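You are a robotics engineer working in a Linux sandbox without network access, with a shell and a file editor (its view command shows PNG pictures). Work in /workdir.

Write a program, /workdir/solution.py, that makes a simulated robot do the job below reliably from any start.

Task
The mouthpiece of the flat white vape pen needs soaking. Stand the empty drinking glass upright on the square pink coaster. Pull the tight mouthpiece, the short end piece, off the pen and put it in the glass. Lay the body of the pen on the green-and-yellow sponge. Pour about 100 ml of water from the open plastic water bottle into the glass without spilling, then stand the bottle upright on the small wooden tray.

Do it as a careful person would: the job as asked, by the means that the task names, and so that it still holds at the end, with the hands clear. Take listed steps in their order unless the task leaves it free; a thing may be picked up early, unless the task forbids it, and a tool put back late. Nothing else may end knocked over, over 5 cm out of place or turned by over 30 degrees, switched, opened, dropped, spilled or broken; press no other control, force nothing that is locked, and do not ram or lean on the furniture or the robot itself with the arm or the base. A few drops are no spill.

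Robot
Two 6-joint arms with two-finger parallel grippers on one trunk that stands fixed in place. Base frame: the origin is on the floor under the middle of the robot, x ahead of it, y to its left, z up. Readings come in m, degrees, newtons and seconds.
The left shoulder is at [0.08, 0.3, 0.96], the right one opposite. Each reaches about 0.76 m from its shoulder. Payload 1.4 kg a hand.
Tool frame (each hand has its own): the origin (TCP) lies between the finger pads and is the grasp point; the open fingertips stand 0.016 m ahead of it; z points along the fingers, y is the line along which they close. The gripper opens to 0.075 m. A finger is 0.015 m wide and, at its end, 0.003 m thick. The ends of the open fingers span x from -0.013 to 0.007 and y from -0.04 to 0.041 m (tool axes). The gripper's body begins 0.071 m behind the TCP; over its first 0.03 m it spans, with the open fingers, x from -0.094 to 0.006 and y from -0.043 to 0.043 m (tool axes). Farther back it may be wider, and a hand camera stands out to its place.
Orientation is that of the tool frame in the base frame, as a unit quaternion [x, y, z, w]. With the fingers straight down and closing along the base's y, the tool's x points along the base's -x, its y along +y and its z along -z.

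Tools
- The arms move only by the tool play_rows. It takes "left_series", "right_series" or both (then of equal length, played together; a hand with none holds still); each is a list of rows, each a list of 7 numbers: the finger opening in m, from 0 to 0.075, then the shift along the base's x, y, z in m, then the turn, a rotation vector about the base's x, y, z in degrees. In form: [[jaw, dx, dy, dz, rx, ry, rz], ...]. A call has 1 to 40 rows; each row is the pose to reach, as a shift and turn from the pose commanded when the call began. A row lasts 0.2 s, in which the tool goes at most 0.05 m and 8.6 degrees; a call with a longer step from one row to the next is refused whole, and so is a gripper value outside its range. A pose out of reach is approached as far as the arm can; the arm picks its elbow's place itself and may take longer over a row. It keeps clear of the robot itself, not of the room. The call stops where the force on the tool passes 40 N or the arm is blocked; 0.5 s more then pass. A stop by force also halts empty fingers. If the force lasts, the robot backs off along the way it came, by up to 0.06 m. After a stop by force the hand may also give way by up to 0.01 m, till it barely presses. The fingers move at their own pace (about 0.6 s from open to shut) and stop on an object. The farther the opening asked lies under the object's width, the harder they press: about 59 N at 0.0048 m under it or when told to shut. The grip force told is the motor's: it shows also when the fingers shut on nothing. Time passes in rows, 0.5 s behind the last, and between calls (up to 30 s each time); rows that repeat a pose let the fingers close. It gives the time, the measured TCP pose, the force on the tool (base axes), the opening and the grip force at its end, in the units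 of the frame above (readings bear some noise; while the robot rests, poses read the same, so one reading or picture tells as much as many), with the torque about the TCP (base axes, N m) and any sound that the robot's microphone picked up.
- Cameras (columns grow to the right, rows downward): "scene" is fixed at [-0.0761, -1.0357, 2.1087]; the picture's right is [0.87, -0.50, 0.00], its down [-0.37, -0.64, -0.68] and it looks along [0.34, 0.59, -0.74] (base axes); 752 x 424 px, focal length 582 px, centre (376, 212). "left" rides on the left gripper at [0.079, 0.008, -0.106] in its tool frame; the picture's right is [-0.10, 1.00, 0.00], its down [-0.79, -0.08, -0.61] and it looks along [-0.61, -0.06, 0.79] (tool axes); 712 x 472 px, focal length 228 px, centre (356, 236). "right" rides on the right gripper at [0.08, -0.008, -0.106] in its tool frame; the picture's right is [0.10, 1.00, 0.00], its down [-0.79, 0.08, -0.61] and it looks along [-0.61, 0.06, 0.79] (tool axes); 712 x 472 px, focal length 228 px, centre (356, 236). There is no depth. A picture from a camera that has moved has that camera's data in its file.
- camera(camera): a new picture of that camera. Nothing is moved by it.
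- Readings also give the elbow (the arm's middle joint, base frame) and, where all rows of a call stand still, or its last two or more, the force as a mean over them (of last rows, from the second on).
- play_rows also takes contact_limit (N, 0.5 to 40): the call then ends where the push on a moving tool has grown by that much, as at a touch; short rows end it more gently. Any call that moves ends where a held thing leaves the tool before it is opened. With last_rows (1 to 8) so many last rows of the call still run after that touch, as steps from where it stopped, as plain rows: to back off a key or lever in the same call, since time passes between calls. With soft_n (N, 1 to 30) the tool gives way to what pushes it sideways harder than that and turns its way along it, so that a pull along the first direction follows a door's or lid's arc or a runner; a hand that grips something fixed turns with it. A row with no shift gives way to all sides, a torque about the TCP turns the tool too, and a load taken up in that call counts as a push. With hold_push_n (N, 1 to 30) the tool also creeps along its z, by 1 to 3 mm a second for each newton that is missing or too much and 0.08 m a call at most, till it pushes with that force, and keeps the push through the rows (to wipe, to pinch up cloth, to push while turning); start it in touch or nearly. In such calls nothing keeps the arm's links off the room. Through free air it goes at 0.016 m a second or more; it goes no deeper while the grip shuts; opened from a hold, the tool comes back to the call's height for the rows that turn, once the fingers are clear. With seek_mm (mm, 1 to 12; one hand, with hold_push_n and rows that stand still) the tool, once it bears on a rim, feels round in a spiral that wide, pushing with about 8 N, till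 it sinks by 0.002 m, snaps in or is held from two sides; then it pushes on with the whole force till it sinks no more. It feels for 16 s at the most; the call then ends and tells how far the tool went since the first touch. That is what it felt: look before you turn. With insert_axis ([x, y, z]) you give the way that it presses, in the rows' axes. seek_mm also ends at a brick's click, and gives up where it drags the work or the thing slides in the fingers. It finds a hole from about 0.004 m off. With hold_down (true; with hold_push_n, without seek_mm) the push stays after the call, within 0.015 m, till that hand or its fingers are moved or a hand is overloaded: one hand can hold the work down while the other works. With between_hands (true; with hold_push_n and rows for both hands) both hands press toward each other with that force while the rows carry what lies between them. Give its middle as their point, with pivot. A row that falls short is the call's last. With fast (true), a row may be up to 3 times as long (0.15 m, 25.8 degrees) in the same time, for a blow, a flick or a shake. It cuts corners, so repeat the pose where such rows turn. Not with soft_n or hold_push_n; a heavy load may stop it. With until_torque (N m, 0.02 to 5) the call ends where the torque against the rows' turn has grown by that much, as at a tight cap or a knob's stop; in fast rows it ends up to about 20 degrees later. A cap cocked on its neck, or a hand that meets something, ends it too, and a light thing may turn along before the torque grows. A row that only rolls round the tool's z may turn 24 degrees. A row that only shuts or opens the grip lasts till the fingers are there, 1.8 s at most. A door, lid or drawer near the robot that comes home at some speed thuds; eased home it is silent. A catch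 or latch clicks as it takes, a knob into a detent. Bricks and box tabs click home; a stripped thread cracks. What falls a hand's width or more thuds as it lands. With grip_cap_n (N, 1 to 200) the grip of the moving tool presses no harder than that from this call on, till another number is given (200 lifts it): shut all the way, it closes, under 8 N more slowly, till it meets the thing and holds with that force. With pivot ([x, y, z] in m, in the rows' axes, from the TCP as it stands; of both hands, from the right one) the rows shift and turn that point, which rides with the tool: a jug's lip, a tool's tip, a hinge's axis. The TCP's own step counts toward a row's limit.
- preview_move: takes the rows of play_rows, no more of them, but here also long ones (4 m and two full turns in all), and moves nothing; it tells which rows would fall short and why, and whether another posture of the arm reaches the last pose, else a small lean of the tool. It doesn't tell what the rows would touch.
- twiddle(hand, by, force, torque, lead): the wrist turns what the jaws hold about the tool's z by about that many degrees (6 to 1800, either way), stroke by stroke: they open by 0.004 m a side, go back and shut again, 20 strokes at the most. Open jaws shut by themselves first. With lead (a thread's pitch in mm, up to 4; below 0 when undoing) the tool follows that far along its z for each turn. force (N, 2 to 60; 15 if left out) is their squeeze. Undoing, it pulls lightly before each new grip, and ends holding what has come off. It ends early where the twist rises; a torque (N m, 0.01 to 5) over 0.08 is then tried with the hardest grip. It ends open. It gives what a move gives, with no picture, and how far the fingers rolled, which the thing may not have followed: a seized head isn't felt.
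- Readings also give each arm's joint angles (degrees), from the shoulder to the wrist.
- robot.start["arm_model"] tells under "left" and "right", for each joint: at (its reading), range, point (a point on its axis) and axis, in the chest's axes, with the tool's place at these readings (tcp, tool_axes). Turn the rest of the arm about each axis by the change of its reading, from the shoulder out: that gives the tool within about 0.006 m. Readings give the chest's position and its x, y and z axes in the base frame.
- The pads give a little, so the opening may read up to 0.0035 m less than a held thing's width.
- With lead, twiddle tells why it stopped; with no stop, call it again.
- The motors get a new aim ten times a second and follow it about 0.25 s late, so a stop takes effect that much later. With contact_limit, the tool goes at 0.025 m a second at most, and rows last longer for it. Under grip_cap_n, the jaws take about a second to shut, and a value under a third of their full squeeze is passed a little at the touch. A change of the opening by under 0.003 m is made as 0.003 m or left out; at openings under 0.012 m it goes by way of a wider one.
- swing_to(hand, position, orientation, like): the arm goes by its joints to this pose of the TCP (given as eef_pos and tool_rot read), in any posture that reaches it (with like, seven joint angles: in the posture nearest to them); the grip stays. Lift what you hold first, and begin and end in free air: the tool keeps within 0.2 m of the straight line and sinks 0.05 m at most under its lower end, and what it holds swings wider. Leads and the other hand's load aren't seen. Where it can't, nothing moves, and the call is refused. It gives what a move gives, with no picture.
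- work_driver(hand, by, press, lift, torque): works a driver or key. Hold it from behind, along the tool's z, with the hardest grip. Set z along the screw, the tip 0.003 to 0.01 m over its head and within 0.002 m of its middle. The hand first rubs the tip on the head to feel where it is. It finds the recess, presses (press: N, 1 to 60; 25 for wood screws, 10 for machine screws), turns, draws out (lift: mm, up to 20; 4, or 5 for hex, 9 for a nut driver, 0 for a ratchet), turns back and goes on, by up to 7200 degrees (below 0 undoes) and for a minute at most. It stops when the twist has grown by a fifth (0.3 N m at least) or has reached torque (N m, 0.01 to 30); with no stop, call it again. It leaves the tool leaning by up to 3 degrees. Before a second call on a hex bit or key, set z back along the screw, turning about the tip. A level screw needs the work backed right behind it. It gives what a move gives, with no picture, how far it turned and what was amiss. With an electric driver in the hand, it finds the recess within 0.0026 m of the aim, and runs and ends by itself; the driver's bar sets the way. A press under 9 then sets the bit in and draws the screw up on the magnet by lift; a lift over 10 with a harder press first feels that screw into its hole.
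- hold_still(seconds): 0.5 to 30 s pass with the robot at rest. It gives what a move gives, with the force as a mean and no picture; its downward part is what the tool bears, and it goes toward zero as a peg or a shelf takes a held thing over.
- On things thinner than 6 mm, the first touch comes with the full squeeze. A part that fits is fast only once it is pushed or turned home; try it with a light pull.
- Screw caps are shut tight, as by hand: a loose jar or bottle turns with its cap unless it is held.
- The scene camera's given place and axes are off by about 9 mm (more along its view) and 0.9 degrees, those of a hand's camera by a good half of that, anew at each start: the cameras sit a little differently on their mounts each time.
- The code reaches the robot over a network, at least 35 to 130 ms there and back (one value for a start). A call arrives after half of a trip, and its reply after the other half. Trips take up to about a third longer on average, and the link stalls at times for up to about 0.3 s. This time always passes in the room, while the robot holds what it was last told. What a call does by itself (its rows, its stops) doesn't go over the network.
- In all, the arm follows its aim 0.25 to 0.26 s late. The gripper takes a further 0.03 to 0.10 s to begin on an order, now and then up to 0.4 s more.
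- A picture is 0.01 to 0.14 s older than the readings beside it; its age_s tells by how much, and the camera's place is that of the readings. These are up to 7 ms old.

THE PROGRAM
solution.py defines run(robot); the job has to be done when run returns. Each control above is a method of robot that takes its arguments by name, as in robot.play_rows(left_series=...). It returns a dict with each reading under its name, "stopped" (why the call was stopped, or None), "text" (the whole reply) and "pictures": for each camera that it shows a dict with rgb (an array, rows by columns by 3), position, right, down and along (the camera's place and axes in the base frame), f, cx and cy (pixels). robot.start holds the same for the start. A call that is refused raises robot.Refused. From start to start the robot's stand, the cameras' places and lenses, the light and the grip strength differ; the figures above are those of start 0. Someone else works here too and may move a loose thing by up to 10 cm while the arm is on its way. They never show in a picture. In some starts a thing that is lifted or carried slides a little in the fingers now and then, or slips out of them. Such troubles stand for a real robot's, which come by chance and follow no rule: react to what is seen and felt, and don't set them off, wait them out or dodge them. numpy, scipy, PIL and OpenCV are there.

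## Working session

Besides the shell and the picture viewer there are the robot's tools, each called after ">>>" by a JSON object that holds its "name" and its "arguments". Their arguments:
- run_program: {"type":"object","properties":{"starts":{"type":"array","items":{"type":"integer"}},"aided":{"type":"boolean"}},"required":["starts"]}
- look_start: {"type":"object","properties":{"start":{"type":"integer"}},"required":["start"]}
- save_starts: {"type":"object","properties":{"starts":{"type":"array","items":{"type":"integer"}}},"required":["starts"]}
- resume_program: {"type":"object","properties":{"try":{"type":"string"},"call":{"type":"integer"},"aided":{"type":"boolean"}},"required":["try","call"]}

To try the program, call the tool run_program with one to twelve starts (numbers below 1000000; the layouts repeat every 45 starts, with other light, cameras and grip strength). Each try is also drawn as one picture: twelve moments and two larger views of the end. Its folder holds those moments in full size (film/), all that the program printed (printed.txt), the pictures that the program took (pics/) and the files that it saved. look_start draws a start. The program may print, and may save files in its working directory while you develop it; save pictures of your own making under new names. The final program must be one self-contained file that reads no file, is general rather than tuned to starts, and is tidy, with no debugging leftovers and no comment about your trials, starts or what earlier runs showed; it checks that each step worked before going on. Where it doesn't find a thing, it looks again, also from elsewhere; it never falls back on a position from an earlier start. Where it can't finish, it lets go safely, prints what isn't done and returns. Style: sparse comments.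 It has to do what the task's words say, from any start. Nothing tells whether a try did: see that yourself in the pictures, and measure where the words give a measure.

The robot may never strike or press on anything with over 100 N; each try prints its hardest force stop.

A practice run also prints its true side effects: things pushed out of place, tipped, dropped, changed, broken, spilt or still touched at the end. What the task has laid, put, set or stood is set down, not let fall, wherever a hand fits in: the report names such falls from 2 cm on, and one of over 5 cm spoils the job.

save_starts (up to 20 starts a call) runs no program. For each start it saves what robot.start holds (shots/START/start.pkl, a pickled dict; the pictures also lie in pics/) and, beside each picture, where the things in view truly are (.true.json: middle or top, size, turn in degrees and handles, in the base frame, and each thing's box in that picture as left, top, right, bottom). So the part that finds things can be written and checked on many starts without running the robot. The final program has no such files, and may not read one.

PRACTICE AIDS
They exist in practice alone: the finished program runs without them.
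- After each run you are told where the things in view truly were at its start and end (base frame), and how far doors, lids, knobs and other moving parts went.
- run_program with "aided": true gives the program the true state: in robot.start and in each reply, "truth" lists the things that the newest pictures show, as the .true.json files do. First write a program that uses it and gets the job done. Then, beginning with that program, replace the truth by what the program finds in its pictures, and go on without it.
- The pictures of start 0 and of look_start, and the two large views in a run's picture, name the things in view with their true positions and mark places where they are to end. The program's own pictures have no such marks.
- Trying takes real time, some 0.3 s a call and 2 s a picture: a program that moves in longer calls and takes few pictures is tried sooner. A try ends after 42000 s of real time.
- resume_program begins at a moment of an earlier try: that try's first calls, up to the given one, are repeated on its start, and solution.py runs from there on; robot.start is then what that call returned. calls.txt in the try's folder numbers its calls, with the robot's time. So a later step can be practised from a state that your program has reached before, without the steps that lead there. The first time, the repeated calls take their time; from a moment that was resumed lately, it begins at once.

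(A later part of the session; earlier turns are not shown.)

```bash
cd /workdir; ls; wc -l p*.py; cat build.sh; cat sol_dev.py; cat sol_hack.py
```

```text
__pycache__
ba.py
ba2.py
ba3.py
build.sh
cache.py
dev.py
devrun.py
fing.py
fing2.py
fr.py
fr2.py
fr3.py
glances.pkl
hold.py
k2.py
k3.py
kin.py
lv.py
main.py
mkpen.py
mont.py
off.py
old
p1_core.py
p2_rig.py
p3_calib.py
p4_find.py
p5_cell.py
p6_job.py
pen
pics
plot.py
pnp.pkl
pnp.py
pours.pkl
rec.py
rep.py
resp.py
resume.txt
runs
shots
show.py
sol_dev.py
sol_drop.py
sol_hack.py
solution.py
start0
t1.py
t10.py
t11.py
t12.py
t13.py
t14.py
t15.py
t16.py
t17.py
t18.py
t19.py
t2.py
t20.py
t21.py
t22.py
t23.py
t24.py
t25.py
t26.py
t27.py
t28.py
t3.py
t30.py
t31.py
t32.py
t33.py
t34.py
t35.py
t36.py
t37.py
t38.py
t39.py
t4.py
t40.py
t41.py
t42.py
t43.py
t44.py
t45.py
t46.py
t47.py
t48.py
t49.py
t5.py
t50.py
t51.py
t52.py
t53.py
t54.py
t55.py
t56.py
t57.py
t58.py
t59.py
t6.py
t7.py
t8.py
t9.py
tab.py
v
v1.py
  187 p1_core.py
   76 p2_rig.py
  195 p3_calib.py
  304 p4_find.py
  306 p5_cell.py
  381 p6_job.py
   12 plot.py
   39 pnp.py
 1500 total
cd /workdir; cat p[0-9]_*.py > main.py
import sys; sys.path.insert(0,'/workdir')
import devrun
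def run(robot): devrun.go(robot)
import sys,os; sys.path.insert(0,'/workdir')
import devrun, main as m, numpy as np
start=int(os.getcwd().split('start')[-1].split('/')[0]) if 'start' in os.getcwd() else -1
J=m.Job; once=[]
def drop(self,arm):
    self.rig.grip(arm,0.04); self.rig.grip(arm,0); self.go(arm,m.backed(arm.pose,0.02))
def skip(): J.water_in_glass=J.bottle_on_tray=lambda self:None
if start==31:   # mouthpiece dropped
    old=J.pull_mouthpiece
    def hack(self):
        old(self)
        self.travel(self.left, m.shifted(self.left.load.refuge @ m.inv(self.left.load.hold), 0.035 * m.Z))
        self.travel(self.right,m.pose(self.where[m.SPONGE][:3,3]+[0.04,-0.14,0.05],m.facing(10,45,50))); drop(self,self.right)
    J.pull_mouthpiece=hack; skip()
if start==32:   # pen dropped after the lift, then its body
    old=J.pick_flat
    def hack(self,arm,thing,*a):
        old(self,arm,thing,*a)
        if not once: once.append(1); drop(self,arm)
    J.pick_flat=hack; old2=J.body_on_sponge
    def hack2(self):
        if len(once)<2: once.append(1); drop(self,self.left)
        old2(self)
    J.body_on_sponge=hack2; skip()
if start==33:   # bottle put back in mid pour, and tray thought to be elsewhere
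    old=J.follow
    def hack(self,arm):
        old(self,arm)
        if self.water>.031 and not once: once.append(1); arm.load.slipped=True; raise m.Retry('fake slip')
    J.follow=hack; old2=J.bottle_on_tray
    def hack2(self):
        if len(once)<2: once.append(1); self.where[m.TRAY]=m.shifted(self.where[m.TRAY],[.03,.04,0])
        old2(self)
    J.bottle_on_tray=hack2
def run(robot): print(os.getcwd()[-30:]); devrun.go(robot)
```

```bash
cd /workdir; cat p6_job.py
```

```text
# ---------------------------------------------------------------- the job

SWINGS = (0, 15, -15, 30, -30, 45, -45, 60, -60)
MAT = 0.004  # height of the coaster's top and of the tray's floor
LIP = 0.21
BOTTLE_GRIP = 26
ATTEMPTS = 9
FILL = 0.0425  # 100 ml stand this high over the glass's foot
# The right hand's pose on the mouthpiece, in the pen's axes: end on, closing on the flat faces.
END_ON = pose([0.028, 0, 0.006], np.transpose([-Y, Z, -X]))


def round_balls(heights, radius):
    return np.c_[np.outer(heights, Z), radius(np.array(heights))]


def flat_balls(back, front):
    return np.linspace([back + 0.01, 0, 0.008, 0.011], [front - 0.01, 0, 0.008, 0.011], 6)


def spun(T, point, degrees):
    """A pose turned about the upright through a point."""
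    return pose(point, turn(Z, degrees)) @ pose(-point) @ T


class Job(Cell):

    def __init__(self, robot):
        super().__init__(robot)
        self.pulled = self.filled = False
        self.dry, self.foot = {}, None  # the left camera's pictures before the water came, by tilt, and the glass's place in them
        self.water, self.brink = 0, np.inf  # the level so far, and the tilt at which the flow began

    # ------------------------------------------------------------ glass and bottle

    def in_hand(self, thing):
        """A round thing's pose in the right tool's axes, with its y along the line on which the fingers close."""
        tool = self.right.pose
        return inv(tool) @ pose(self.where[thing][:3, 3], turn(Z, heading(np.cross(tool[:3, 1], Z))))

    def pick_glass(self):
        """Pinch the rim at its side."""
        arm = self.right

        def grasps():
            rim, coaster = self.where[GLASS][:3, 3] + 0.092 * Z, self.where[COASTER][:3, 3] + 0.092 * Z
            for pitch, swing, side in itertools.product((30, 36, 42, 48, 54), SWINGS[:5], (1, -1)):
                grip = pose([-0.005, side * 0.038, -0.012], turn(X, -4 * side) @ facing(0, pitch))
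                there = pose(coaster + 0.04 * Z, turn(Z, arm.bearing(coaster))) @ grip
                grasp = pose(rim, turn(Z, arm.bearing(rim) + swing)) @ grip
                yield [there, backed(grasp, 0.13), shifted(backed(grasp, 0.03), 0.025 * Z), grasp]

        if COASTER not in self.where:
            self.search(arm, COASTER)
        self.rig.grip(arm, 0.04)
        self.go(arm, self.approach(arm, GLASS, lambda: self.choose(arm, grasps(), 0.04, [GLASS])[1:]), exact=True, speed=0.06)
        hold = self.in_hand(GLASS)
        self.take(arm, Load(GLASS, hold, round_balls([0.035, 0.055], glass_radius), 0.005, arm.pose @ hold), 45)
        self.lift(arm, FOOT_MARK, 0.013, 0.025, 2.5)

    def pick_bottle(self):
        """Grip it gently round its middle. It will hide the tray from its hand's camera, so that is looked at first."""
        arm = self.right

        def grasps():
            foot = self.where[BOTTLE][:3, 3]
            for pitch, swing in itertools.product((72, 66, 60), SWINGS):
                grasp = pose(foot, turn(Z, arm.bearing(foot) + swing)) @ pose([0.006, 0, 0.092], facing(0, pitch))
                yield [backed(grasp, 0.15), backed(grasp, 0.08), grasp]

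        self.rig.grip(arm, OPEN)
        self.inspect(arm, TRAY)
        grasp = self.approach(arm, BOTTLE, lambda: self.choose(arm, grasps(), OPEN, [BOTTLE]))
        self.go(arm, backed(grasp, 0.06), exact=True, speed=0.05)
        self.go(arm, grasp, speed=0.05)
        hold = self.in_hand(BOTTLE)
        hold[1, 3] = 0
        self.take(arm, Load(BOTTLE, hold, round_balls(np.r_[0.03:0.2:0.015], bottle_radius), 0.06, arm.pose @ hold), BOTTLE_GRIP)
        self.lift(arm, LABEL_MARK, 0.02, 0.028, 3.3)

    def over(self, base, height):
        """The right hand's poses with its round load upright over the middle of a base, and on it."""
        arm, middle = self.right, np.r_[self.where[base][:2, 3], self.table + MAT]
        upright = pose(middle) @ inv(arm.load.hold)
        goals = (spun(upright, middle, arm.bearing(middle) + swing - heading(np.cross(upright[:3, 1], Z))) for swing in SWINGS)
        return self.choose(arm, ([shifted(goal, height * Z), goal] for goal in goals), arm.opening, [base])

    def stands_on(self, thing, base):
        if self.glance(self.right, thing) >= ASTRAY:
            self.search(self.right, thing)
        return thing.moved(self.where[base], self.where[thing]) < 0.022

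    def glass_on_coaster(self):
        arm = self.right
        if not arm.load:
            self.pick_glass()
        self.approach(arm, COASTER, lambda: self.over(COASTER, 0.022), [COASTER], 0.06)
        self.lower(arm, self.over(COASTER, 0.022)[1])
        self.release(arm, 0.03, self.table + MAT)
        self.retreat(arm)
        if not self.stands_on(GLASS, COASTER):
            raise Retry('the glass stands off the coaster')

    def bottle_on_tray(self):
        """The left camera checks that the tray has stayed put during the pouring; if not, the bottle is taken anew."""
        arm = self.right
        if arm.load:
            self.travel(arm, self.over(TRAY, 0.03)[0], [TRAY], 0.06)
            self.face(self.left, self.where[TRAY][:3, 3], (0.2, 0.24, 0.28, 0.32), (35, 45, 55), (0, 12, -12), 0.05)
            if not self.stays(self.left, TRAY):
                self.park(self.left)
                self.put_back(arm)
                raise Retry('the tray has been moved')
        else:
            self.park(self.left)
            self.pick_bottle()
            self.travel(arm, self.over(TRAY, 0.03)[0], [TRAY], 0.06)
        self.follow(arm)
        self.lower(arm, self.over(TRAY, 0.03)[1])
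        self.release(arm, OPEN, self.table + MAT)
        self.retreat(arm)
        self.park(self.left)
        if not self.stands_on(BOTTLE, TRAY):
            raise Retry('the bottle stands off the tray')

    # ------------------------------------------------------------ pen

    def pick_flat(self, arm, thing, balls, backs=(0.04, 0.032, 0.05), spins=(0,)):
        """Grip the pen or a part of it by its narrow sides, the fingers leaning toward the mouthpiece's end."""
        def grasps():
            for pitch, back, spin in itertools.product((38, 30, 20, 8), backs, spins):
                grasp = self.where[thing] @ pose([-back, 0, 0.017], facing(spin, pitch))
                yield [backed(grasp, 0.13), backed(grasp, 0.06), grasp]

        self.rig.grip(arm, 0.04)
        self.lower(arm, self.approach(arm, thing, lambda: self.choose(arm, grasps(), 0.04, [thing])))
        seen = inv(arm.pose) @ self.where[thing]
        hold = pose(seen[:3, 3] * [1, 0, 1], turn(Y, np.degrees(np.arctan2(seen[0, 2], seen[2, 2]))))
        self.take(arm, Load(thing, hold, balls, 0.022, arm.pose @ hold))
        self.go(arm, shifted(arm.pose, 0.035 * Z), speed=0.06)

    def pull_mouthpiece(self):
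        left, right = self.rig.arms
        pen = left.load

        def meetings():
            for height, y in itertools.product((0.19, 0.23, 0.27), (0, 0.05)):
                place = pose([0.46, y, self.table + height], turn(Z, -110) @ turn(Y, -15) @ turn(X, 35))
                yield [left.sprung(place @ inv(pen.hold), -force * place[:3, 0]) for force in (0, 15, 30, 40)]

        holding = self.choose(left, meetings(), left.opening, [right], wanted=0.03)[0]
        self.rig.grip(right, 0.04)
        self.travel(right, backed(holding @ pen.hold @ END_ON, 0.12))
        self.travel(left, holding)
        self.go(right, backed(left.pose @ pen.hold @ END_ON, 0.04), speed=0.08)
        self.go(right, left.pose @ pen.hold @ END_ON, exact=True, speed=0.06)
        sponge = self.where[SPONGE][:3, 3] if SPONGE in self.where else pen.refuge[:3, 3]
        refuge = pose(sponge + 0.055 * Z, facing(right.bearing(sponge), 35)) @ inv(END_ON)
        self.take(right, Load(MOUTHPIECE, inv(END_ON), np.array([(0.006, y, 0.006, 0.008) for y in (-0.005, 0.005)]), 0.012, refuge))
        axis, held = (left.pose @ pen.hold)[:3, 0], {left: left.pose, right: right.pose}
        self.rig.heard = ''
        for force in range(3, 52, 3):
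            stop = self.rig.move(held, pushes={left: -force * axis, right: force * axis})
            apart = (right.pose - held[right] - left.pose + held[left])[:3, 3] @ axis > 0.015
            if stop or apart:
                break
        log('pull', force, self.rig.heard)
        if stop or apart:
            left.push = right.push = np.zeros(3)
        self.pulled = 'pop' in self.rig.heard or (apart and not self.lost(left) and not self.lost(right))
        if not self.pulled:
            self.rig.move({arm: arm.pose for arm in held}, pushes={arm: np.zeros(3) for arm in held})
            right.load = None
            self.rig.grip(right, 0.04)
            self.go(right, backed(right.pose, 0.1))
            raise Retry('the mouthpiece did not come off')
        left.load = Load(PEN_BODY, pen.hold, flat_balls(-BODY, 0), pen.width, pen.refuge)
        self.go(right, backed(right.pose, 0.03))

    def mouthpiece_in_glass(self):
        arm = self.right

        def dips():
            foot = self.where[GLASS][:3, 3]
            ahead = arm.bearing(foot)
            for height, pitch, out in itertools.product(np.r_[0.04:0.08:0.003], range(20, 48, 4), np.r_[-0.006:0.022:0.002]):
                dip = pose(foot + out * level(ahead) + height * Z, facing(ahead, pitch))
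                above = pose(foot + 0.13 * Z, facing(ahead, 46))
                yield [backed(above, 0.08), above, dip]

        if not self.pulled:
            if self.left.load:
                self.put_back(self.left)
            self.pick_flat(self.left, PEN, flat_balls(-BODY, CAP))
            self.pull_mouthpiece()
        if self.left.load:
            self.travel(self.left, shifted(self.left.load.refuge @ inv(self.left.load.hold), 0.035 * Z))
        if not arm.load:
            if self.soaks(-25, 25):
                return self.park(arm)
            self.search(arm, MOUTHPIECE)
            self.pick_flat(arm, MOUTHPIECE, flat_balls(-CAP / 2, CAP / 2), [0], (0, 180, 90, 270))
        jaw = arm.opening + 0.007
        dip = self.approach(arm, GLASS, lambda: self.choose(arm, dips(), jaw, wanted=0.011))
        self.go(arm, shifted(dip, 0.025 * Z), exact=True, speed=0.05)
        self.go(arm, dip, exact=True, speed=0.03)
        self.release(arm, jaw, self.table)
        self.go(arm, [shifted(dip, 0.04 * Z), backed(shifted(dip, 0.07 * Z), 0.05)], speed=0.05)
        if not self.stands_on(GLASS, COASTER):
            self.attempt(self.glass_on_coaster)
        if not self.soaks(None):
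            raise Retry('the mouthpiece is not seen in the glass')
        return self.park(arm)

    def soaks(self, *swings):
        """Whether the right camera sees the mouthpiece in the glass, from where it is (None) or from the given sides."""
        for swing in swings:
            if swing is not None:
                self.face(self.right, self.where[GLASS][:3, 3] + 0.05 * Z, (0.12, 0.16, 0.2), (30, 40, 20), (swing, swing / 2), 0.04)
                self.glance(self.right, GLASS)
            if holds_mouthpiece(self.look(self.right), self.where[GLASS][:3, 3]) > 0.07:
                return True
        return False

    def body_on_sponge(self):
        arm = self.left

        def rests():
            sponge = self.where[SPONGE]
            ahead = arm.bearing(sponge[:3, 3])
            for swing in sorted(SWINGS, key=lambda swing: abs(wrap(ahead + swing - heading(sponge[:3, 0]), 180))):
                rest = pose(sponge[:3, 3] + PAD * Z, turn(Z, ahead + swing)) @ pose(BODY / 2 * X) @ inv(arm.load.hold)
                yield [backed(shifted(rest, 0.03 * Z), 0.08), shifted(rest, 0.03 * Z), rest]

        if not arm.load:
            self.pick_flat(arm, PEN_BODY, flat_balls(-BODY, 0))
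        self.lower(arm, self.approach(arm, SPONGE, lambda: self.choose(arm, rests(), 0.032, [SPONGE])))
        self.release(arm, 0.032, self.table + PAD)
        self.go(arm, [shifted(arm.pose, 0.03 * Z), backed(shifted(arm.pose, 0.03 * Z), 0.08)], speed=0.06)
        if lies_on_sponge(self.look(arm), self.where[PEN_BODY], self.where[SPONGE]) > 0.6:
            self.where[PEN_BODY][2, 3] = self.table
            raise Retry("the pen's body is not seen on the sponge")

    # ------------------------------------------------------------ pouring

    def tipped(self, yaw, aside, tilt):
        """The right hand's pose with the bottle tilted toward the glass, its lip just clear of the rim."""
        toward = level(yaw + aside)
        back = np.interp(tilt, [0, 30, 45, 60], [0.1, 0.042, 0.02, 0.016])
        up = np.interp(tilt, [0, 30, 45, 60, 75, 90], [0.231, 0.218, 0.191, 0.156, 0.133, 0.124])
        lip = self.where[GLASS][:3, 3] - back * toward + up * Z
        return pose(lip, turn(np.cross(Z, toward), tilt) @ turn(Z, yaw)) @ pose(-LIP * Z) @ inv(self.right.load.hold)

    def water_in_glass(self):
        arm = self.right
        if self.filled:
            return
        if not self.dry:
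            self.face(self.left, self.where[GLASS][:3, 3], (0.15, 0.18, 0.22), (45, 38, 30), (0, -15, 15, -30), 0.03)
        if not arm.load:
            self.pick_bottle()
        if not self.dry and not self.stays(self.left, GLASS):
            self.put_back(arm)
            self.park(self.left)
            self.glass_on_coaster()
            raise Retry('the glass has been moved')
        ahead = arm.bearing(self.where[GLASS][:3, 3])
        ways = [(ahead + swing, aside) for aside in (55, 45, 65) for swing in (-15, 0, -30, 15, -45, 30)]
        options = [[self.tipped(*way, tilt) for tilt in range(0, 106, 15)] for way in ways]
        arc = self.choose(arm, options, arm.opening, wanted=0.012)
        way = next(way for way, option in zip(ways, options) if option is arc)
        self.travel(arm, arc[0], speed=0.06)
        try:
            self.carry(arm, [self.tipped(*way, tilt) for tilt in (15, 30, 40)])
            self.fill(way)
            self.filled = True
        finally:
            if not self.lost(arm):
                tilts = np.arange(lean(arm.pose @ arm.load.hold) // 15 * 15, 40, -15)
                self.go(arm, [arm.pose] + [self.tipped(*way, tilt) for tilt in tilts], speed=0.06)
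                if not arm.load.slipped:
                    self.carry(arm, [self.tipped(*way, tilt) for tilt in (30, 15, 0) if tilt < lean(arm.pose @ arm.load.hold)])

    def gauge(self, tilt):
        """The water's height in the glass by the left camera, against a dry picture in which the bottle cast the same shadow."""
        view = self.look(self.left)
        starts = (shifted(seen_along(view, self.where[GLASS]), up * Z) for up in (0, -0.003, 0.003))
        glass, quality = max((GLASS.fit([view], start, (0, 0.5, 0.5, 0, 0, 0)) for start in starts), key=lambda fit: fit[1])
        log('rim', round(quality, 2), 1000 * (glass - self.where[GLASS])[:3, 3])
        if quality < 0.1:
            self.dry = {}
            raise Retry('the glass is not under the bottle')
        if not self.dry:
            self.dry, self.foot = {tilt: view}, glass[:3, 3]
        water, clarity = water_level(view, self.dry[min(self.dry, key=lambda other: abs(other - tilt))], self.foot)
        wet = is_wet(view, self.dry[min(self.dry)], self.foot)
        log('water_level', round(water, 4), round(clarity, 2), wet)
        if clarity > (0.22 if wet else 0.5):
            return water
        if not wet and tilt < self.brink:
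            self.dry[tilt] = view
        return FLOOR * wet

    def fill(self, way):
        """Tilt by small steps while the level is watched; pause to read it calm, and top up if need be."""
        arm, tilt = self.right, 40
        self.gauge(tilt)
        for _ in range(4):
            rise = 0
            while self.water + 0.5 * rise < FILL - 0.002:
                if tilt > 110:
                    raise Failed('the bottle gives too little water')
                if rise < 0.0015:
                    self.follow(arm)
                    coarse, fine = np.interp(tilt, [45, 75], [5, 2]), np.interp(FILL - self.water, [0.006, 0.014], [0.5, 1])
                    tilt += coarse if tilt < self.brink else fine
                self.go(arm, self.tipped(*way, tilt))
                rise = max(self.gauge(tilt) - self.water, 0)
                self.water += rise
                if rise:
                    self.brink = min(self.brink, tilt)
                log('tilt', round(tilt, 1))
            self.go(arm, self.tipped(*way, tilt - 12), spin=40)
            self.rig.wait(1.5)
            self.water, tilt = max(self.gauge(tilt - 12), self.water - 0.004), tilt - 1
            if self.water > FILL - 0.003:
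                return
        raise Failed('the level in the glass stays too low')

    # ------------------------------------------------------------ troubles

    def recover(self):
        """Back away from a load that has left the fingers, and set down one that has slipped in them."""
        for arm in self.rig.arms:
            if self.lost(arm):
                arm.push = np.zeros(3)
                self.release(arm, min(arm.load.width + 0.025, OPEN), self.table)
                self.retreat(arm)
            elif arm.load and arm.load.slipped:
                self.put_back(arm)

    def attempt(self, step):
        for left in reversed(range(ATTEMPTS)):
            try:
                self.recover()
                return step()
            except Retry as trouble:
                log('RECOVER', trouble)
                if not left:
                    raise

    def withdraw(self, arm):
        """Set down whatever the hand still holds, and take it away."""
        if arm.load:
            self.put_back(arm)
        if self.where:
            self.park(arm)


def run(robot):
    job = Job(robot)
    steps = [('looking over the table', job.survey),
             ('standing the glass on the coaster', job.glass_on_coaster),
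             ('putting the mouthpiece in the glass', job.mouthpiece_in_glass),
             ("laying the pen's body on the sponge", job.body_on_sponge),
             ('pouring the water', job.water_in_glass),
             ('standing the bottle on the tray', job.bottle_on_tray)]
    try:
        while steps:
            job.attempt(steps[0][1])
            steps.pop(0)
    except Exception as trouble:
        log(__import__('traceback').format_exc())
        print(f'Not done: {", ".join(name for name, _ in steps)} ({trouble})')
    for arm in (job.right, job.left):
        try:
            job.attempt(lambda: job.withdraw(arm))
        except Exception as trouble:
            print(f'Not done: taking the {arm.name} hand clear ({trouble})')
```

```bash
cd /workdir; cat p5_cell.py
```

```text
# ---------------------------------------------------------------- moving among the things

# Poses for the survey, left hand then right: x, y, z, yaw, pitch, roll. Both hands visit the two in the middle.
SURVEY = [((0.36, 0.30, 1.02, 0, 15, 0), (0.36, -0.30, 1.02, 0, 15, 0)),
          ((0.48, 0.42, 1.02, 15, 30, 35), (0.48, 0.00, 1.04, 0, 40, 0)),
          ((0.32, 0.38, 1.06, -15, 25, -30), (0.38, 0.00, 1.02, 0, 20, 0)),
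          ((0.40, 0.30, 0.96, -15, 8, 0), (0.44, -0.14, 1.02, 20, 25, 25)),
          ((0.52, 0.28, 1.06, -15, 50, 0), (0.52, -0.28, 1.06, 15, 50, 0)),
          ((0.48, 0.00, 1.04, 0, 40, 0), (0.48, -0.42, 1.02, -15, 30, -35)),
          ((0.38, 0.00, 1.02, 0, 20, 0), (0.32, -0.38, 1.06, 15, 25, 30)),
          ((0.28, 0.16, 1.02, -20, 8, 20), (0.28, -0.16, 1.02, 20, 8, -20)),
          ((0.42, 0.24, 1.00, -35, 22, 0), (0.42, -0.28, 1.02, 35, 22, 0))]
ASTRAY = 0.03


def hand_balls(opening):
    """Balls (x, y, z, radius in tool axes) that cover the hand and its camera."""
    edges = [[(2, 1, 13, 4), (1, 3, -12, 5), (-4, 11, -46, 11)], [(-5, 1, 13, 4), (-24, 3, -13, 5), (-55, 8, -41, 9), (-85, 10, -54, 11)]]
    finger = [ball for edge in edges for a, b in zip(edge, edge[1:]) for ball in np.linspace(a, b, 4)]
    balls = [(x, side * (500 * opening + y), z, r) for x, y, z, r in finger for side in (1, -1)]
    balls += [(x, y, -80, 19) for x in (-78, -45, -10) for y in (-32, 0, 32)]
    balls += [(-45, 0, z, 40) for z in (-120, -160, -200)] + [(80, 0, -106, 22), (40, 0, -130, 20)]
    return np.array(balls) / 1000


def backed(T, distance):
    return shifted(T, -distance * T[:3, 2])


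class Load:
    """What a hand holds: its pose in the tool's axes, balls that cover it, and a pose in which it could be set down."""

    def __init__(self, thing, hold, balls, width, refuge):
        self.thing, self.hold, self.balls, self.width, self.refuge = thing, hold, balls, width, refuge
        self.mark, self.play, self.slipped = None, 0, False


def cover(arm, opening):
    if not arm.load:
        return hand_balls(opening)
    return np.vstack([hand_balls(opening), np.c_[apply(arm.load.hold, arm.load.balls[:, :3]), arm.load.balls[:, 3]]])


class Cell:
    """Knows where the things are, and takes the hands to them."""

    def __init__(self, robot):
        self.rig = Rig(robot)
        self.left, self.right = self.rig.arms
        self.where, self.table, self.clutter = {}, None, None

    def other(self, arm):
        return self.right if arm is self.left else self.left

    def survey(self):
        """Calibrate the arms on pictures from many sides, and find the things in them."""
        views = [self.rig.look(arm) for arm in self.rig.arms]
        for pair in SURVEY:
            self.rig.move({arm: pose(p[:3], facing(*p[3:])) for arm, p in zip(self.rig.arms, pair)})
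            views += [self.rig.look(arm) for arm in self.rig.arms]
        points, error = calibrate(self.rig.arms, views)
        if len(points) < 60 or error > 0.6:
            raise Retry('the pictures do not agree with each other')
        self.table = table_height(points)
        self.clutter = dark_clutter(views, self.table)
        for thing in THINGS:
            place = thing.find(views, [0.58, 0, self.table], [0.25, 0.55])
            if place is not None:
                self.where[thing] = place
                if thing.height > 0.02:
                    self.clutter = self.clutter[np.linalg.norm(self.clutter - place[:3, 3], axis=1) > 0.07]

    def obstacles(self, arm, skip):
        other = self.other(arm)
        balls = cover(other, other.opening)
        forearm = np.linspace(*other.actual(other.q)[1][[2, 4]], 10)
        centres, radii = np.vstack([apply(other.pose, balls[:, :3]), forearm]), np.r_[balls[:, 3], [0.05] * len(forearm)]
        shell = (centres[:, None] + radii[:, None, None] * np.vstack([np.eye(3), -np.eye(3)])).reshape(-1, 3)
        return cKDTree(np.vstack([self.clutter] + [shell] * (other not in skip)
                                 + [apply(T, thing.bulk) for thing, T in self.where.items() if thing not in skip]))

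    def room(self, tree, balls, poses):
        """For each pose, how far the balls stay from all else; what rides at the fingers may come down to the table."""
        centres = np.array([apply(T, balls[:, :3]) for T in poses])
        x, y, z = np.moveaxis(centres, -1, 0)
        table = np.where((balls[:, 2] < -0.06) & (np.abs(balls[:, 0]) > 0.005), z - self.table, 1)
        trunk, shoulders = np.maximum(x - 0.17, z - 0.86), np.hypot(x - 0.06, np.abs(y) - 0.3) - 0.055
        return (np.min([tree.query(centres, distance_upper_bound=0.1)[0], table, trunk, shoulders], 0) - balls[:, 3]).min(1)

    def choose(self, arm, options, opening, skip=(), wanted=0.02):
        """The first of the options (lists of poses) that leaves the hand and the joints room, or else the roomiest."""
        tree, balls = self.obstacles(arm, skip), cover(arm, opening)
        best, chosen = 0, None
        for option in options:
            merit = min(1, (self.room(tree, balls, option).min() + 0.004) / wanted)
            if merit > best:
                merit = min(merit, arm.slack(option, arm.home) / 8)
            if merit > best:
                best, chosen = merit + 0.03, option
            if best >= 1:
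                break
        if chosen is None:
            raise Failed(f'the {arm.name} hand has no room or reach')
        return chosen

    def travel(self, arm, goal, skip=(), speed=0.12):
        """Go to a pose by the shortest way that keeps clear; a load is carried low if it can be."""
        tree, balls = self.obstacles(arm, skip), cover(arm, max(arm.opening, arm.jaw))
        start, ahead = arm.pose, level(arm.bearing(goal[:3, 3]))
        ends = self.room(tree, balls, [start, goal]) - 0.003
        detours = [up * Z - back * ahead + aside * np.cross(Z, ahead) for up in (0, 0.03, 0.06, 0.1, 0.15, 0.2)
                   for back in (0, 0.06, 0.12) for aside in (0, 0.03, -0.03, 0.06, -0.06)]
        routes = [route for d in sorted(detours, key=lambda d: np.linalg.norm(d) + bool(arm.load) * d[2])
                  for route in ([shifted(blend(start, goal, 0.5), d)], [shifted(start, d), shifted(goal, d)])]
        best, chosen = -np.inf, None
        for route in routes:
            stops = [start, *route, goal]
            poses = [blend(A, B, share) for A, B in zip(stops, stops[1:]) for share in np.linspace(0, 1, 12)]
            wanted = np.min([[0.25 * speed] * len(poses)] + [[end + 0.25 * gap(T, E)[0] for T in poses]
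                                                     for end, E in zip(ends, (start, goal))], 0)
            merit = (self.room(tree, balls, poses) - wanted).min()
            if merit > best + 0.002 and arm.slack(poses[3::4], arm.q) > 0:
                best, chosen = merit, route
            if best >= -0.002:
                break
        if best < -0.028:
            raise Failed(f'the {arm.name} hand finds no free way')
        if arm.load and arm.load.mark:
            self.carry(arm, chosen + [goal])
        else:
            self.go(arm, chosen + [goal], speed=speed)

    def carry(self, arm, route):
        """Move a load in short stages, making up for its slides after each."""
        stops = [T @ arm.load.hold for T in [arm.pose] + route]
        for start, goal in zip(stops, stops[1:]):
            stages = 1 + int(max(np.divide(gap(start, goal), (0.04, 16))))
            for stage in range(1, stages + 1):
                self.go(arm, blend(start, goal, stage / stages) @ inv(arm.load.hold), speed=0.06)
                self.follow(arm)

    def follow(self, arm):
        """See how the load now sits in the fingers; one that has slid far has to be taken anew."""
        load = arm.load
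        hold, slide, quality = load.mark.find(self.look(arm))
        if quality > 0.55:
            load.hold = hold
        if not load.slipped and (quality <= 0.55 or slide > load.play):
            load.slipped = True
            raise Retry(f'the {load.thing.name} has slipped in the fingers')

    def lift(self, arm, mark, play, height, weight):
        """Lift a load, noting first how it looks in the hand."""
        arm.load.mark, arm.load.play = Mark(*mark, self.look(arm), arm.load.hold), play
        self.go(arm, [arm.pose, shifted(arm.pose, height * Z)], speed=0.05, pushes={arm: weight * Z})
        self.follow(arm)

    def go(self, arm, route, exact=False, **options):
        """Move through free air; a stop or a lost load calls for a new attempt."""
        stop = self.rig.settle(arm, route, **options) if exact else self.rig.move({arm: route}, **options)
        if stop or self.lost(arm):
            raise Retry(f'the {arm.name} arm was stopped: {stop or "its load is gone"}')

    def look(self, arm):
        """A picture; where it is bright, there is no black clutter near by."""
        view = self.rig.look(arm)
        if not arm.load:
            bright = cv2.erode(np.uint8(view.shade > -0.9) & view.free, np.ones((7, 7), np.uint8))
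            columns, rows = np.clip(view.project(self.clutter), 0, np.array(bright.shape[::-1]) - 1).astype(int).T
            far = np.linalg.norm(self.clutter - view.camera[:3, 3], axis=1) > 0.25
            self.clutter = self.clutter[far | (bright[rows, columns] == 0)]
        return view

    def glance(self, arm, thing):
        """Look at a thing, and note its place unless it is far from the last one; gives how far it is from that."""
        old, view = self.where[thing], self.look(arm)
        place = thing.find([view], old[:3, 3], [0.12, 0.12], old)
        if place is None:
            return np.inf
        if thing is BOTTLE:
            place = by_label(view, place)
        if thing.moved(old, place) < ASTRAY:
            self.where[thing] = place
        return thing.moved(old, place)

    def stays(self, arm, thing):
        """Whether a thing is still where it was; if not, its new place is noted."""
        known = self.where[thing]
        if self.glance(arm, thing) >= ASTRAY:
            self.search(arm, thing)
        if thing.moved(known, self.where[thing]) < 0.013:
            self.where[thing] = known
        return self.where[thing] is known

    def face(self, arm, spot, distances, pitches, swings, wanted):
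        """Take the hand to where its camera looks down on a spot."""
        aims = ([backed(pose(spot + 0.002 * (pitch - 20) * Z, facing(arm.bearing(spot) + swing, pitch)), far)]
                for far in distances for pitch in pitches for swing in swings)
        self.travel(arm, self.choose(arm, aims, arm.opening, wanted=wanted)[0])

    def search(self, arm, thing):
        """Look for a thing from several sides: round its last place first, then all over this arm's part of the table."""
        if arm.load and not self.other(arm).load:
            self.search(self.other(arm), thing)
            return self.park(self.other(arm))
        spots = [self.where[thing][:3, 3]] if thing in self.where else []
        spots += [np.array([0.55, arm.side * y, self.table]) for y in (0.25, 0.05, 0.42)]
        for spot in spots:
            views = []
            for swing, rise in ((-30, 0), (30, 0), (0, 0.04)):
                self.face(arm, spot + 0.6 * thing.height * Z, rise + np.array([0.16, 0.2, 0.25, 0.32]), (20, 30, 40, 50),
                          (swing, swing / 2), 0.07)
                views.append(self.look(arm))
            place = thing.find(views, spot, [0.18, 0.18])
            if place is not None:
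                self.where[thing] = place
                return None
        raise Failed(f'the {thing.name} is not to be seen')

    def inspect(self, arm, thing):
        """Take a close look at a thing, to know its place afresh."""
        if thing in self.where:
            self.face(arm, self.where[thing][:3, 3], (0.14, 0.17, 0.2, 0.25), (20, 10, 30), (0, 15, -15), 0.04)
        if thing not in self.where or self.glance(arm, thing) >= 0.01:
            self.search(arm, thing)

    def approach(self, arm, thing, plan, skip=(), speed=0.12):
        """Go through the planned poses, looking at each; start anew if the thing has moved. Gives the last pose."""
        for attempt in range(6):
            if thing not in self.where:
                self.search(arm, thing)
            try:
                *stations, last = plan()
            except Failed:
                if attempt > 1:
                    raise
                self.search(arm, thing)
                continue
            planned = self.where[thing][:3, 3]
            for number, station in enumerate(stations):
                station = shifted(station, self.where[thing][:3, 3] - planned)
                if number:
                    self.go(arm, station, speed=0.08)
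                else:
                    self.travel(arm, station, skip, speed)
                shift = self.glance(arm, thing)
                if shift >= ASTRAY:
                    self.search(arm, thing)
                if shift > 0.014:
                    break
            else:
                return shifted(last, self.where[thing][:3, 3] - planned)
        raise Failed(f'the {thing.name} does not stay in sight')

    def lower(self, arm, goal):
        """Go down to about a pose, until something bears the hand or its load."""
        self.go(arm, shifted(goal, 0.008 * Z), exact=True, speed=0.06)
        for depth in (0.002, 0.006, 0.01, 0.014):
            self.go(arm, shifted(goal, -depth * Z), speed=0.02)
            if arm.pose[2, 3] > goal[2, 3] - depth + 0.0035:
                break

    def take(self, arm, load, force=200):
        """Shut the fingers, and check by their opening that they hold the thing."""
        jaw = arm.jaw
        self.rig.grip(arm, 0, force)
        if not 0.6 * load.width < arm.opening < load.width + 0.005:
            self.rig.grip(arm, jaw)
            self.rig.move({arm: backed(arm.pose, 0.08)}, speed=0.06)
            raise Retry(f'the fingers missed the {load.thing.name}')
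        arm.load = load
        self.where.pop(load.thing, None)

    def lost(self, arm):
        return arm.load is not None and arm.opening < 0.5 * arm.load.width

    def release(self, arm, jaw, height):
        """Let go of a load that now rests at this height."""
        if arm.push.any():
            self.rig.move({arm: arm.pose}, pushes={arm: np.zeros(3)})
        place = arm.pose @ arm.load.hold
        self.where[arm.load.thing] = pose(np.r_[place[:2, 3], height], turn(Z, heading(place[:3, 0])))
        self.rig.grip(arm, jaw)
        arm.load = None

    def put_back(self, arm):
        """Set a load down: where it is, if it has slipped and has room there, or else about where it came from."""
        load = arm.load
        now = arm.pose @ load.hold
        here = pose(np.r_[now[:2, 3], self.table], matrix(np.cross(now[:3, 2], Z) / np.sinc(lean(now) / 180)) @ now[:3, :3])
        places = [here] * load.slipped + [shifted(load.refuge, far * level(angle)) for far in (0, 0.03, 0.06) for angle in range(0, 360, 45)]
        rooms = self.room(self.obstacles(arm, [COASTER]), cover(arm, arm.opening), [place @ inv(load.hold) for place in places])
        place = here if load.slipped and now[2, 3] < self.table + 0.016 else places[np.minimum(rooms, -0.002).argmax()]
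        if place is not here:
            self.travel(arm, shifted(place @ inv(load.hold), 0.025 * Z), speed=0.06)
        self.lower(arm, place @ inv(load.hold))
        self.release(arm, min(load.width + 0.025, OPEN), place[2, 3])
        self.retreat(arm)

    def retreat(self, arm):
        self.rig.move({arm: [shifted(backed(arm.pose, 0.03), 0.025 * Z), shifted(backed(arm.pose, 0.11), 0.015 * Z)]}, speed=0.05)

    def park(self, arm):
        self.travel(arm, pose([0.33, 0.26 * arm.side, self.table + 0.27], facing(0, 18)))
```

```bash
cd /workdir; cat p1_core.py p2_rig.py
```

```text
"""Soak the vape pen's mouthpiece: glass on the coaster, mouthpiece in the glass, pen on the sponge, pour, bottle on the tray."""
import itertools

import cv2
import numpy as np
from scipy import ndimage, sparse
from scipy.spatial import cKDTree
from scipy.spatial.transform import Rotation

X, Y, Z = np.eye(3)
OPEN = 0.075
TIP = 0.016
# Outline of the +y finger in tool axes, y counted from its pad: front edge, tip, back edge.
FINGER = np.array([[6, 21.1, -46.5], [6, 6.8, -11.7], [6, 2.5, 12.2], [5, 1.3, 15.6],
                   [3, 0.5, 16.4], [-7, 0.5, 16.2], [-28.7, 0.5, -11]]) / 1000
JOINTS = [0, 1, 3, 4, 5, 6]
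LINK_WEIGHTS = np.array([14, 10, 5, 4, 7])
STIFFNESS = np.array([80, 80, 80, 12, 10, 10])
FRICTION = np.radians([0.23, 0.25, 0.17, 0.33, 0.33, 0.27])


class Failed(Exception):
    """A step can't be finished."""


class Retry(Failed):
    """A step went wrong in a way that a new attempt may mend."""


# ---------------------------------------------------------------- geometry

def unit(v):
    return v / np.linalg.norm(v, axis=-1, keepdims=True)


def matrix(vector):
    return Rotation.from_rotvec(vector).as_matrix()


def turn(axis, degrees):
    return matrix(np.radians(degrees) * np.asarray(axis, float))


def rotvec(R):
    return Rotation.from_matrix(R).as_rotvec()


def heading(v):
    return np.degrees(np.arctan2(v[1], v[0]))


def lean(T):
    """Degrees between a pose's z and the upright."""
    return np.degrees(np.arccos(np.clip(T[2, 2], -1, 1)))


def level(degrees):
    return turn(Z, degrees)[:, 0]


def wrap(degrees, period=360):
    return (degrees + period / 2) % period - period / 2


def facing(yaw, pitch, roll=0):
    """Tool axes: pitch 0 points the fingers down, pitch 90 level along yaw."""
    return turn(Z, yaw) @ turn(Y, 180 - pitch) @ turn(Z, roll)


def pose(position, axes=np.eye(3)):
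    T = np.eye(4)
    T[:3, :3], T[:3, 3] = axes, position
    return T


def shifted(T, by):
    return pose(T[:3, 3] + by, T[:3, :3])


def apply(T, points):
    return np.asarray(points) @ T[:3, :3].T + T[:3, 3]


def blend(A, B, share):
    R = matrix(share * rotvec(B[:3, :3] @ A[:3, :3].T))
    return pose(A[:3, 3] + share * (B[:3, 3] - A[:3, 3]), R @ A[:3, :3])


def gap(A, B):
    """Distance (m) and angle (degrees) between two poses."""
    return np.linalg.norm(A[:3, 3] - B[:3, 3]), np.degrees(np.linalg.norm(rotvec(A[:3, :3] @ B[:3, :3].T)))


inv = np.linalg.inv


# ---------------------------------------------------------------- arms

class Arm:
    """One arm. 'Told' poses are those of the readings; all other poses are true ones, after calibration."""

    def __init__(self, name, start):
        model, chest = start['arm_model'][name], np.array(start['chest position'])
        self.name = name
        self.side = 1 if name == 'left' else -1
        self.home = np.radians(model['at'])[JOINTS]
        self.range = np.radians(model['range'])[JOINTS]
        self.points = np.array(model['point'])[JOINTS] + chest
        self.axes = unit(np.array(model['axis'])[JOINTS])
        self.tool = pose(chest + model['tcp'], Rotation.from_matrix(np.transpose(model['tool_axes'])).as_matrix())
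        self.base, self.offset, self.flex = np.eye(4), np.zeros(6), np.zeros(6)
        self.sense, self.push = np.zeros(6), np.zeros(3)
        self.read(start)
        self.command = self.told
        self.jaw, self.load = OPEN, None
        self.mount = inv(self.told) @ camera_pose(start['pictures'][name])

    def read(self, reply):
        name = self.name
        self.told = pose(reply[name + '_eef_pos'], Rotation.from_quat(reply[name + '_tool_rot']).as_matrix())
        self.q = self.solve(self.chain, self.told, np.radians(reply[name + '_joint angles'])[JOINTS])[0]
        self.pose = self.actual(self.q)[0]
        self.opening = reply[name + '_opening']
        self.force = np.array(reply.get(name + '_mean force', reply[name + '_ft_force']))

    def chain(self, q, T=np.eye(4)):
        """Tool pose, and each joint's point and axis."""
        points, axes = [], []
        for R, point, axis in zip(matrix(self.axes * (q - self.home)[:, None]), self.points, self.axes):
            points.append(apply(T, point))
            axes.append(T[:3, :3] @ axis)
            T = T @ pose(point - R @ point, R)
        return T @ self.tool, np.array(points), np.array(axes)

    def burden(self, q):
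        """Torque that the arm's own weight puts on each joint."""
        tool, points, axes = self.chain(q)
        centres = np.vstack([(points[1:4] + points[2:5]) / 2, points[5], apply(tool, [-0.04, 0, -0.09])])
        torques = np.einsum('jlk,jk->jl', np.cross(centres - points[:, None], -Z), axes)
        return np.triu(torques, -1) @ LINK_WEIGHTS

    def actual(self, q, play=0):
        """The chain as it truly stands at these readings."""
        return self.chain(q + self.offset + self.flex * self.burden(q) + play, self.base)

    def friction(self, q):
        return FRICTION + 0.0008 * np.abs(self.burden(q))

    def lag(self, q, push):
        """How far the joints trail their aim through friction, and through a force that the hand exerts."""
        tool, points, axes = self.chain(q)
        return self.friction(q) * self.sense + np.cross(axes, tool[:3, 3] - points) @ push / STIFFNESS

    def sprung(self, T, push):
        """Where the hand flies from a pose when what it pushes against gives way."""
        q = self.solve(self.actual, T, self.home)[0]
        return self.actual(q + self.lag(q, push))[0]

    def solve(self, model, T, q, margin=-0.05):
        """Joint readings for a pose, and whether they reach it."""
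        for _ in range(60):
            now, points, axes = model(q)
            miss = np.r_[T[:3, 3] - now[:3, 3], 0.2 * rotvec(T[:3, :3] @ now[:3, :3].T)]
            if np.linalg.norm(miss) < 2e-5:
                return q, True
            J = np.vstack([np.cross(axes, now[:3, 3] - points).T, 0.2 * axes.T])
            step = J.T @ np.linalg.solve(J @ J.T + 5e-5 * np.eye(6), miss)
            q = np.clip(q + step * min(1, 0.3 / np.abs(step).max()), self.range[:, 0] + margin, self.range[:, 1] - margin)
        return q, False

    def slack(self, poses, q):
        """Degrees that the joints keep from their limits on the way from q through poses; an elbow near straight would wobble."""
        least = np.inf
        for T in poses:
            q, reached = self.solve(self.actual, T, q)
            if not reached:
                return -1
            least = min(least, (q - self.range[:, 0]).min(), (self.range[:, 1] - q).min(), q[2] - np.radians(33))
        return np.degrees(least)

    def bearing(self, point):
        return heading(point - self.points[0])


def camera_pose(picture):
    axes = np.transpose([picture['right'], picture['down'], picture['along']])
    return pose(picture['position'], Rotation.from_matrix(axes).as_matrix())


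class Rig:
    """Moves the arms through true poses and takes pictures."""

    def __init__(self, robot):
        self.robot = robot
        self.left, self.right = Arm('left', robot.start), Arm('right', robot.start)
        self.arms = (self.left, self.right)
        self.heard = ''

    def play(self, commands, **options):
        """Send told poses, a list for each arm; gives why the robot stopped early, if it did."""
        count = max(map(len, commands.values()))
        tracks = [[arm.command] + poses + poses[-1:] * (count - len(poses)) for arm, poses in commands.items()]
        rows = []
        for n in range(count):
            parts = 1 + int(max(max(np.divide(gap(track[n], track[n + 1]), (0.048, 8.3))) for track in tracks))
            rows += [[blend(track[n], track[n + 1], (k + 1) / parts) for track in tracks] for k in range(parts)]
        for first in range(0, len(rows), 40):
            batch = dict(zip(commands, zip(*rows[first:first + 40])))
            reply = self.robot.play_rows(**options, **{arm.name + '_series': [
                [float(arm.jaw), *(T[:3, 3] - arm.command[:3, 3]).tolist(),
                 *np.degrees(rotvec(T[:3, :3] @ arm.command[:3, :3].T)).tolist()] for T in poses] for arm, poses in batch.items()})
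            self.note(reply)
            stop = reply['stopped'] or next((line for line in reply['text'].splitlines() if 'out of reach' in line), None)
            for arm, poses in batch.items():
                arm.command = poses[-1]
                if stop:
                    arm.command, arm.sense = arm.told, np.zeros(6)
            if stop:
                return stop
        return None

    def note(self, reply):
        self.heard += ' '.join(line for line in reply['text'].splitlines() if line.startswith('heard'))
        for arm in self.arms:
            arm.read(reply)

    def move(self, routes, speed=0.12, spin=22, pushes=None, **options):
        """Ease each arm through its poses along straight lines; pushes are the forces that the hands take up meanwhile."""
        commands = {}
        for arm, route in routes.items():
            q, start, commands[arm] = arm.q, arm.pose, []
            lead = arm.solve(arm.chain, arm.command, q)[0] - q - arm.lag(q, arm.push)
            lead -= np.clip(0.7 * lead, -0.8 * arm.friction(q), 0.8 * arm.friction(q))
            push = (pushes or {}).get(arm, arm.push)
            for goal in route if isinstance(route, list) else [route]:
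                rows = int(5 * max(np.divide(gap(start, goal), (speed, spin)))) + (2 if push is arm.push else 5)
                for share in np.arange(1, rows + 1) / rows:
                    before, q = q, arm.solve(arm.actual, blend(start, goal, share ** 2 * (3 - 2 * share)), q, margin=0.01)[0]
                    arm.sense = np.clip(arm.sense + (q - before) / 0.001, -1, 1)
                    commands[arm].append(arm.chain(q + lead + arm.lag(q, arm.push + share * (push - arm.push)))[0])
                if max(np.divide(gap(arm.actual(q)[0], goal), (0.02, 8))) > 1 or abs(q - before).max() > 0.4:
                    return 'its joints cannot follow the way'
                start, arm.push = goal, push
        return self.play(commands, **options)

    def settle(self, arm, goal, within=0.0016, **options):
        """Move, then correct for what the soft joints leave, unless something holds the hand up."""
        for count in range(4):
            stop = self.move({arm: goal}, **options)
            goal = goal[-1] if isinstance(goal, list) else goal
            if stop or gap(arm.pose, goal)[0] < within or (count and arm.pose[2, 3] > goal[2, 3] + 0.005):
                return stop
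        return None

    def grip(self, arm, jaw, force=200):
        arm.jaw = jaw
        self.play({arm: [arm.command] * 2}, grip_cap_n=force)

    def wait(self, seconds):
        self.note(self.robot.hold_still(seconds=seconds))

    def look(self, arm):
        return View(arm, self.robot.camera(camera=arm.name)['pictures'][arm.name])
```

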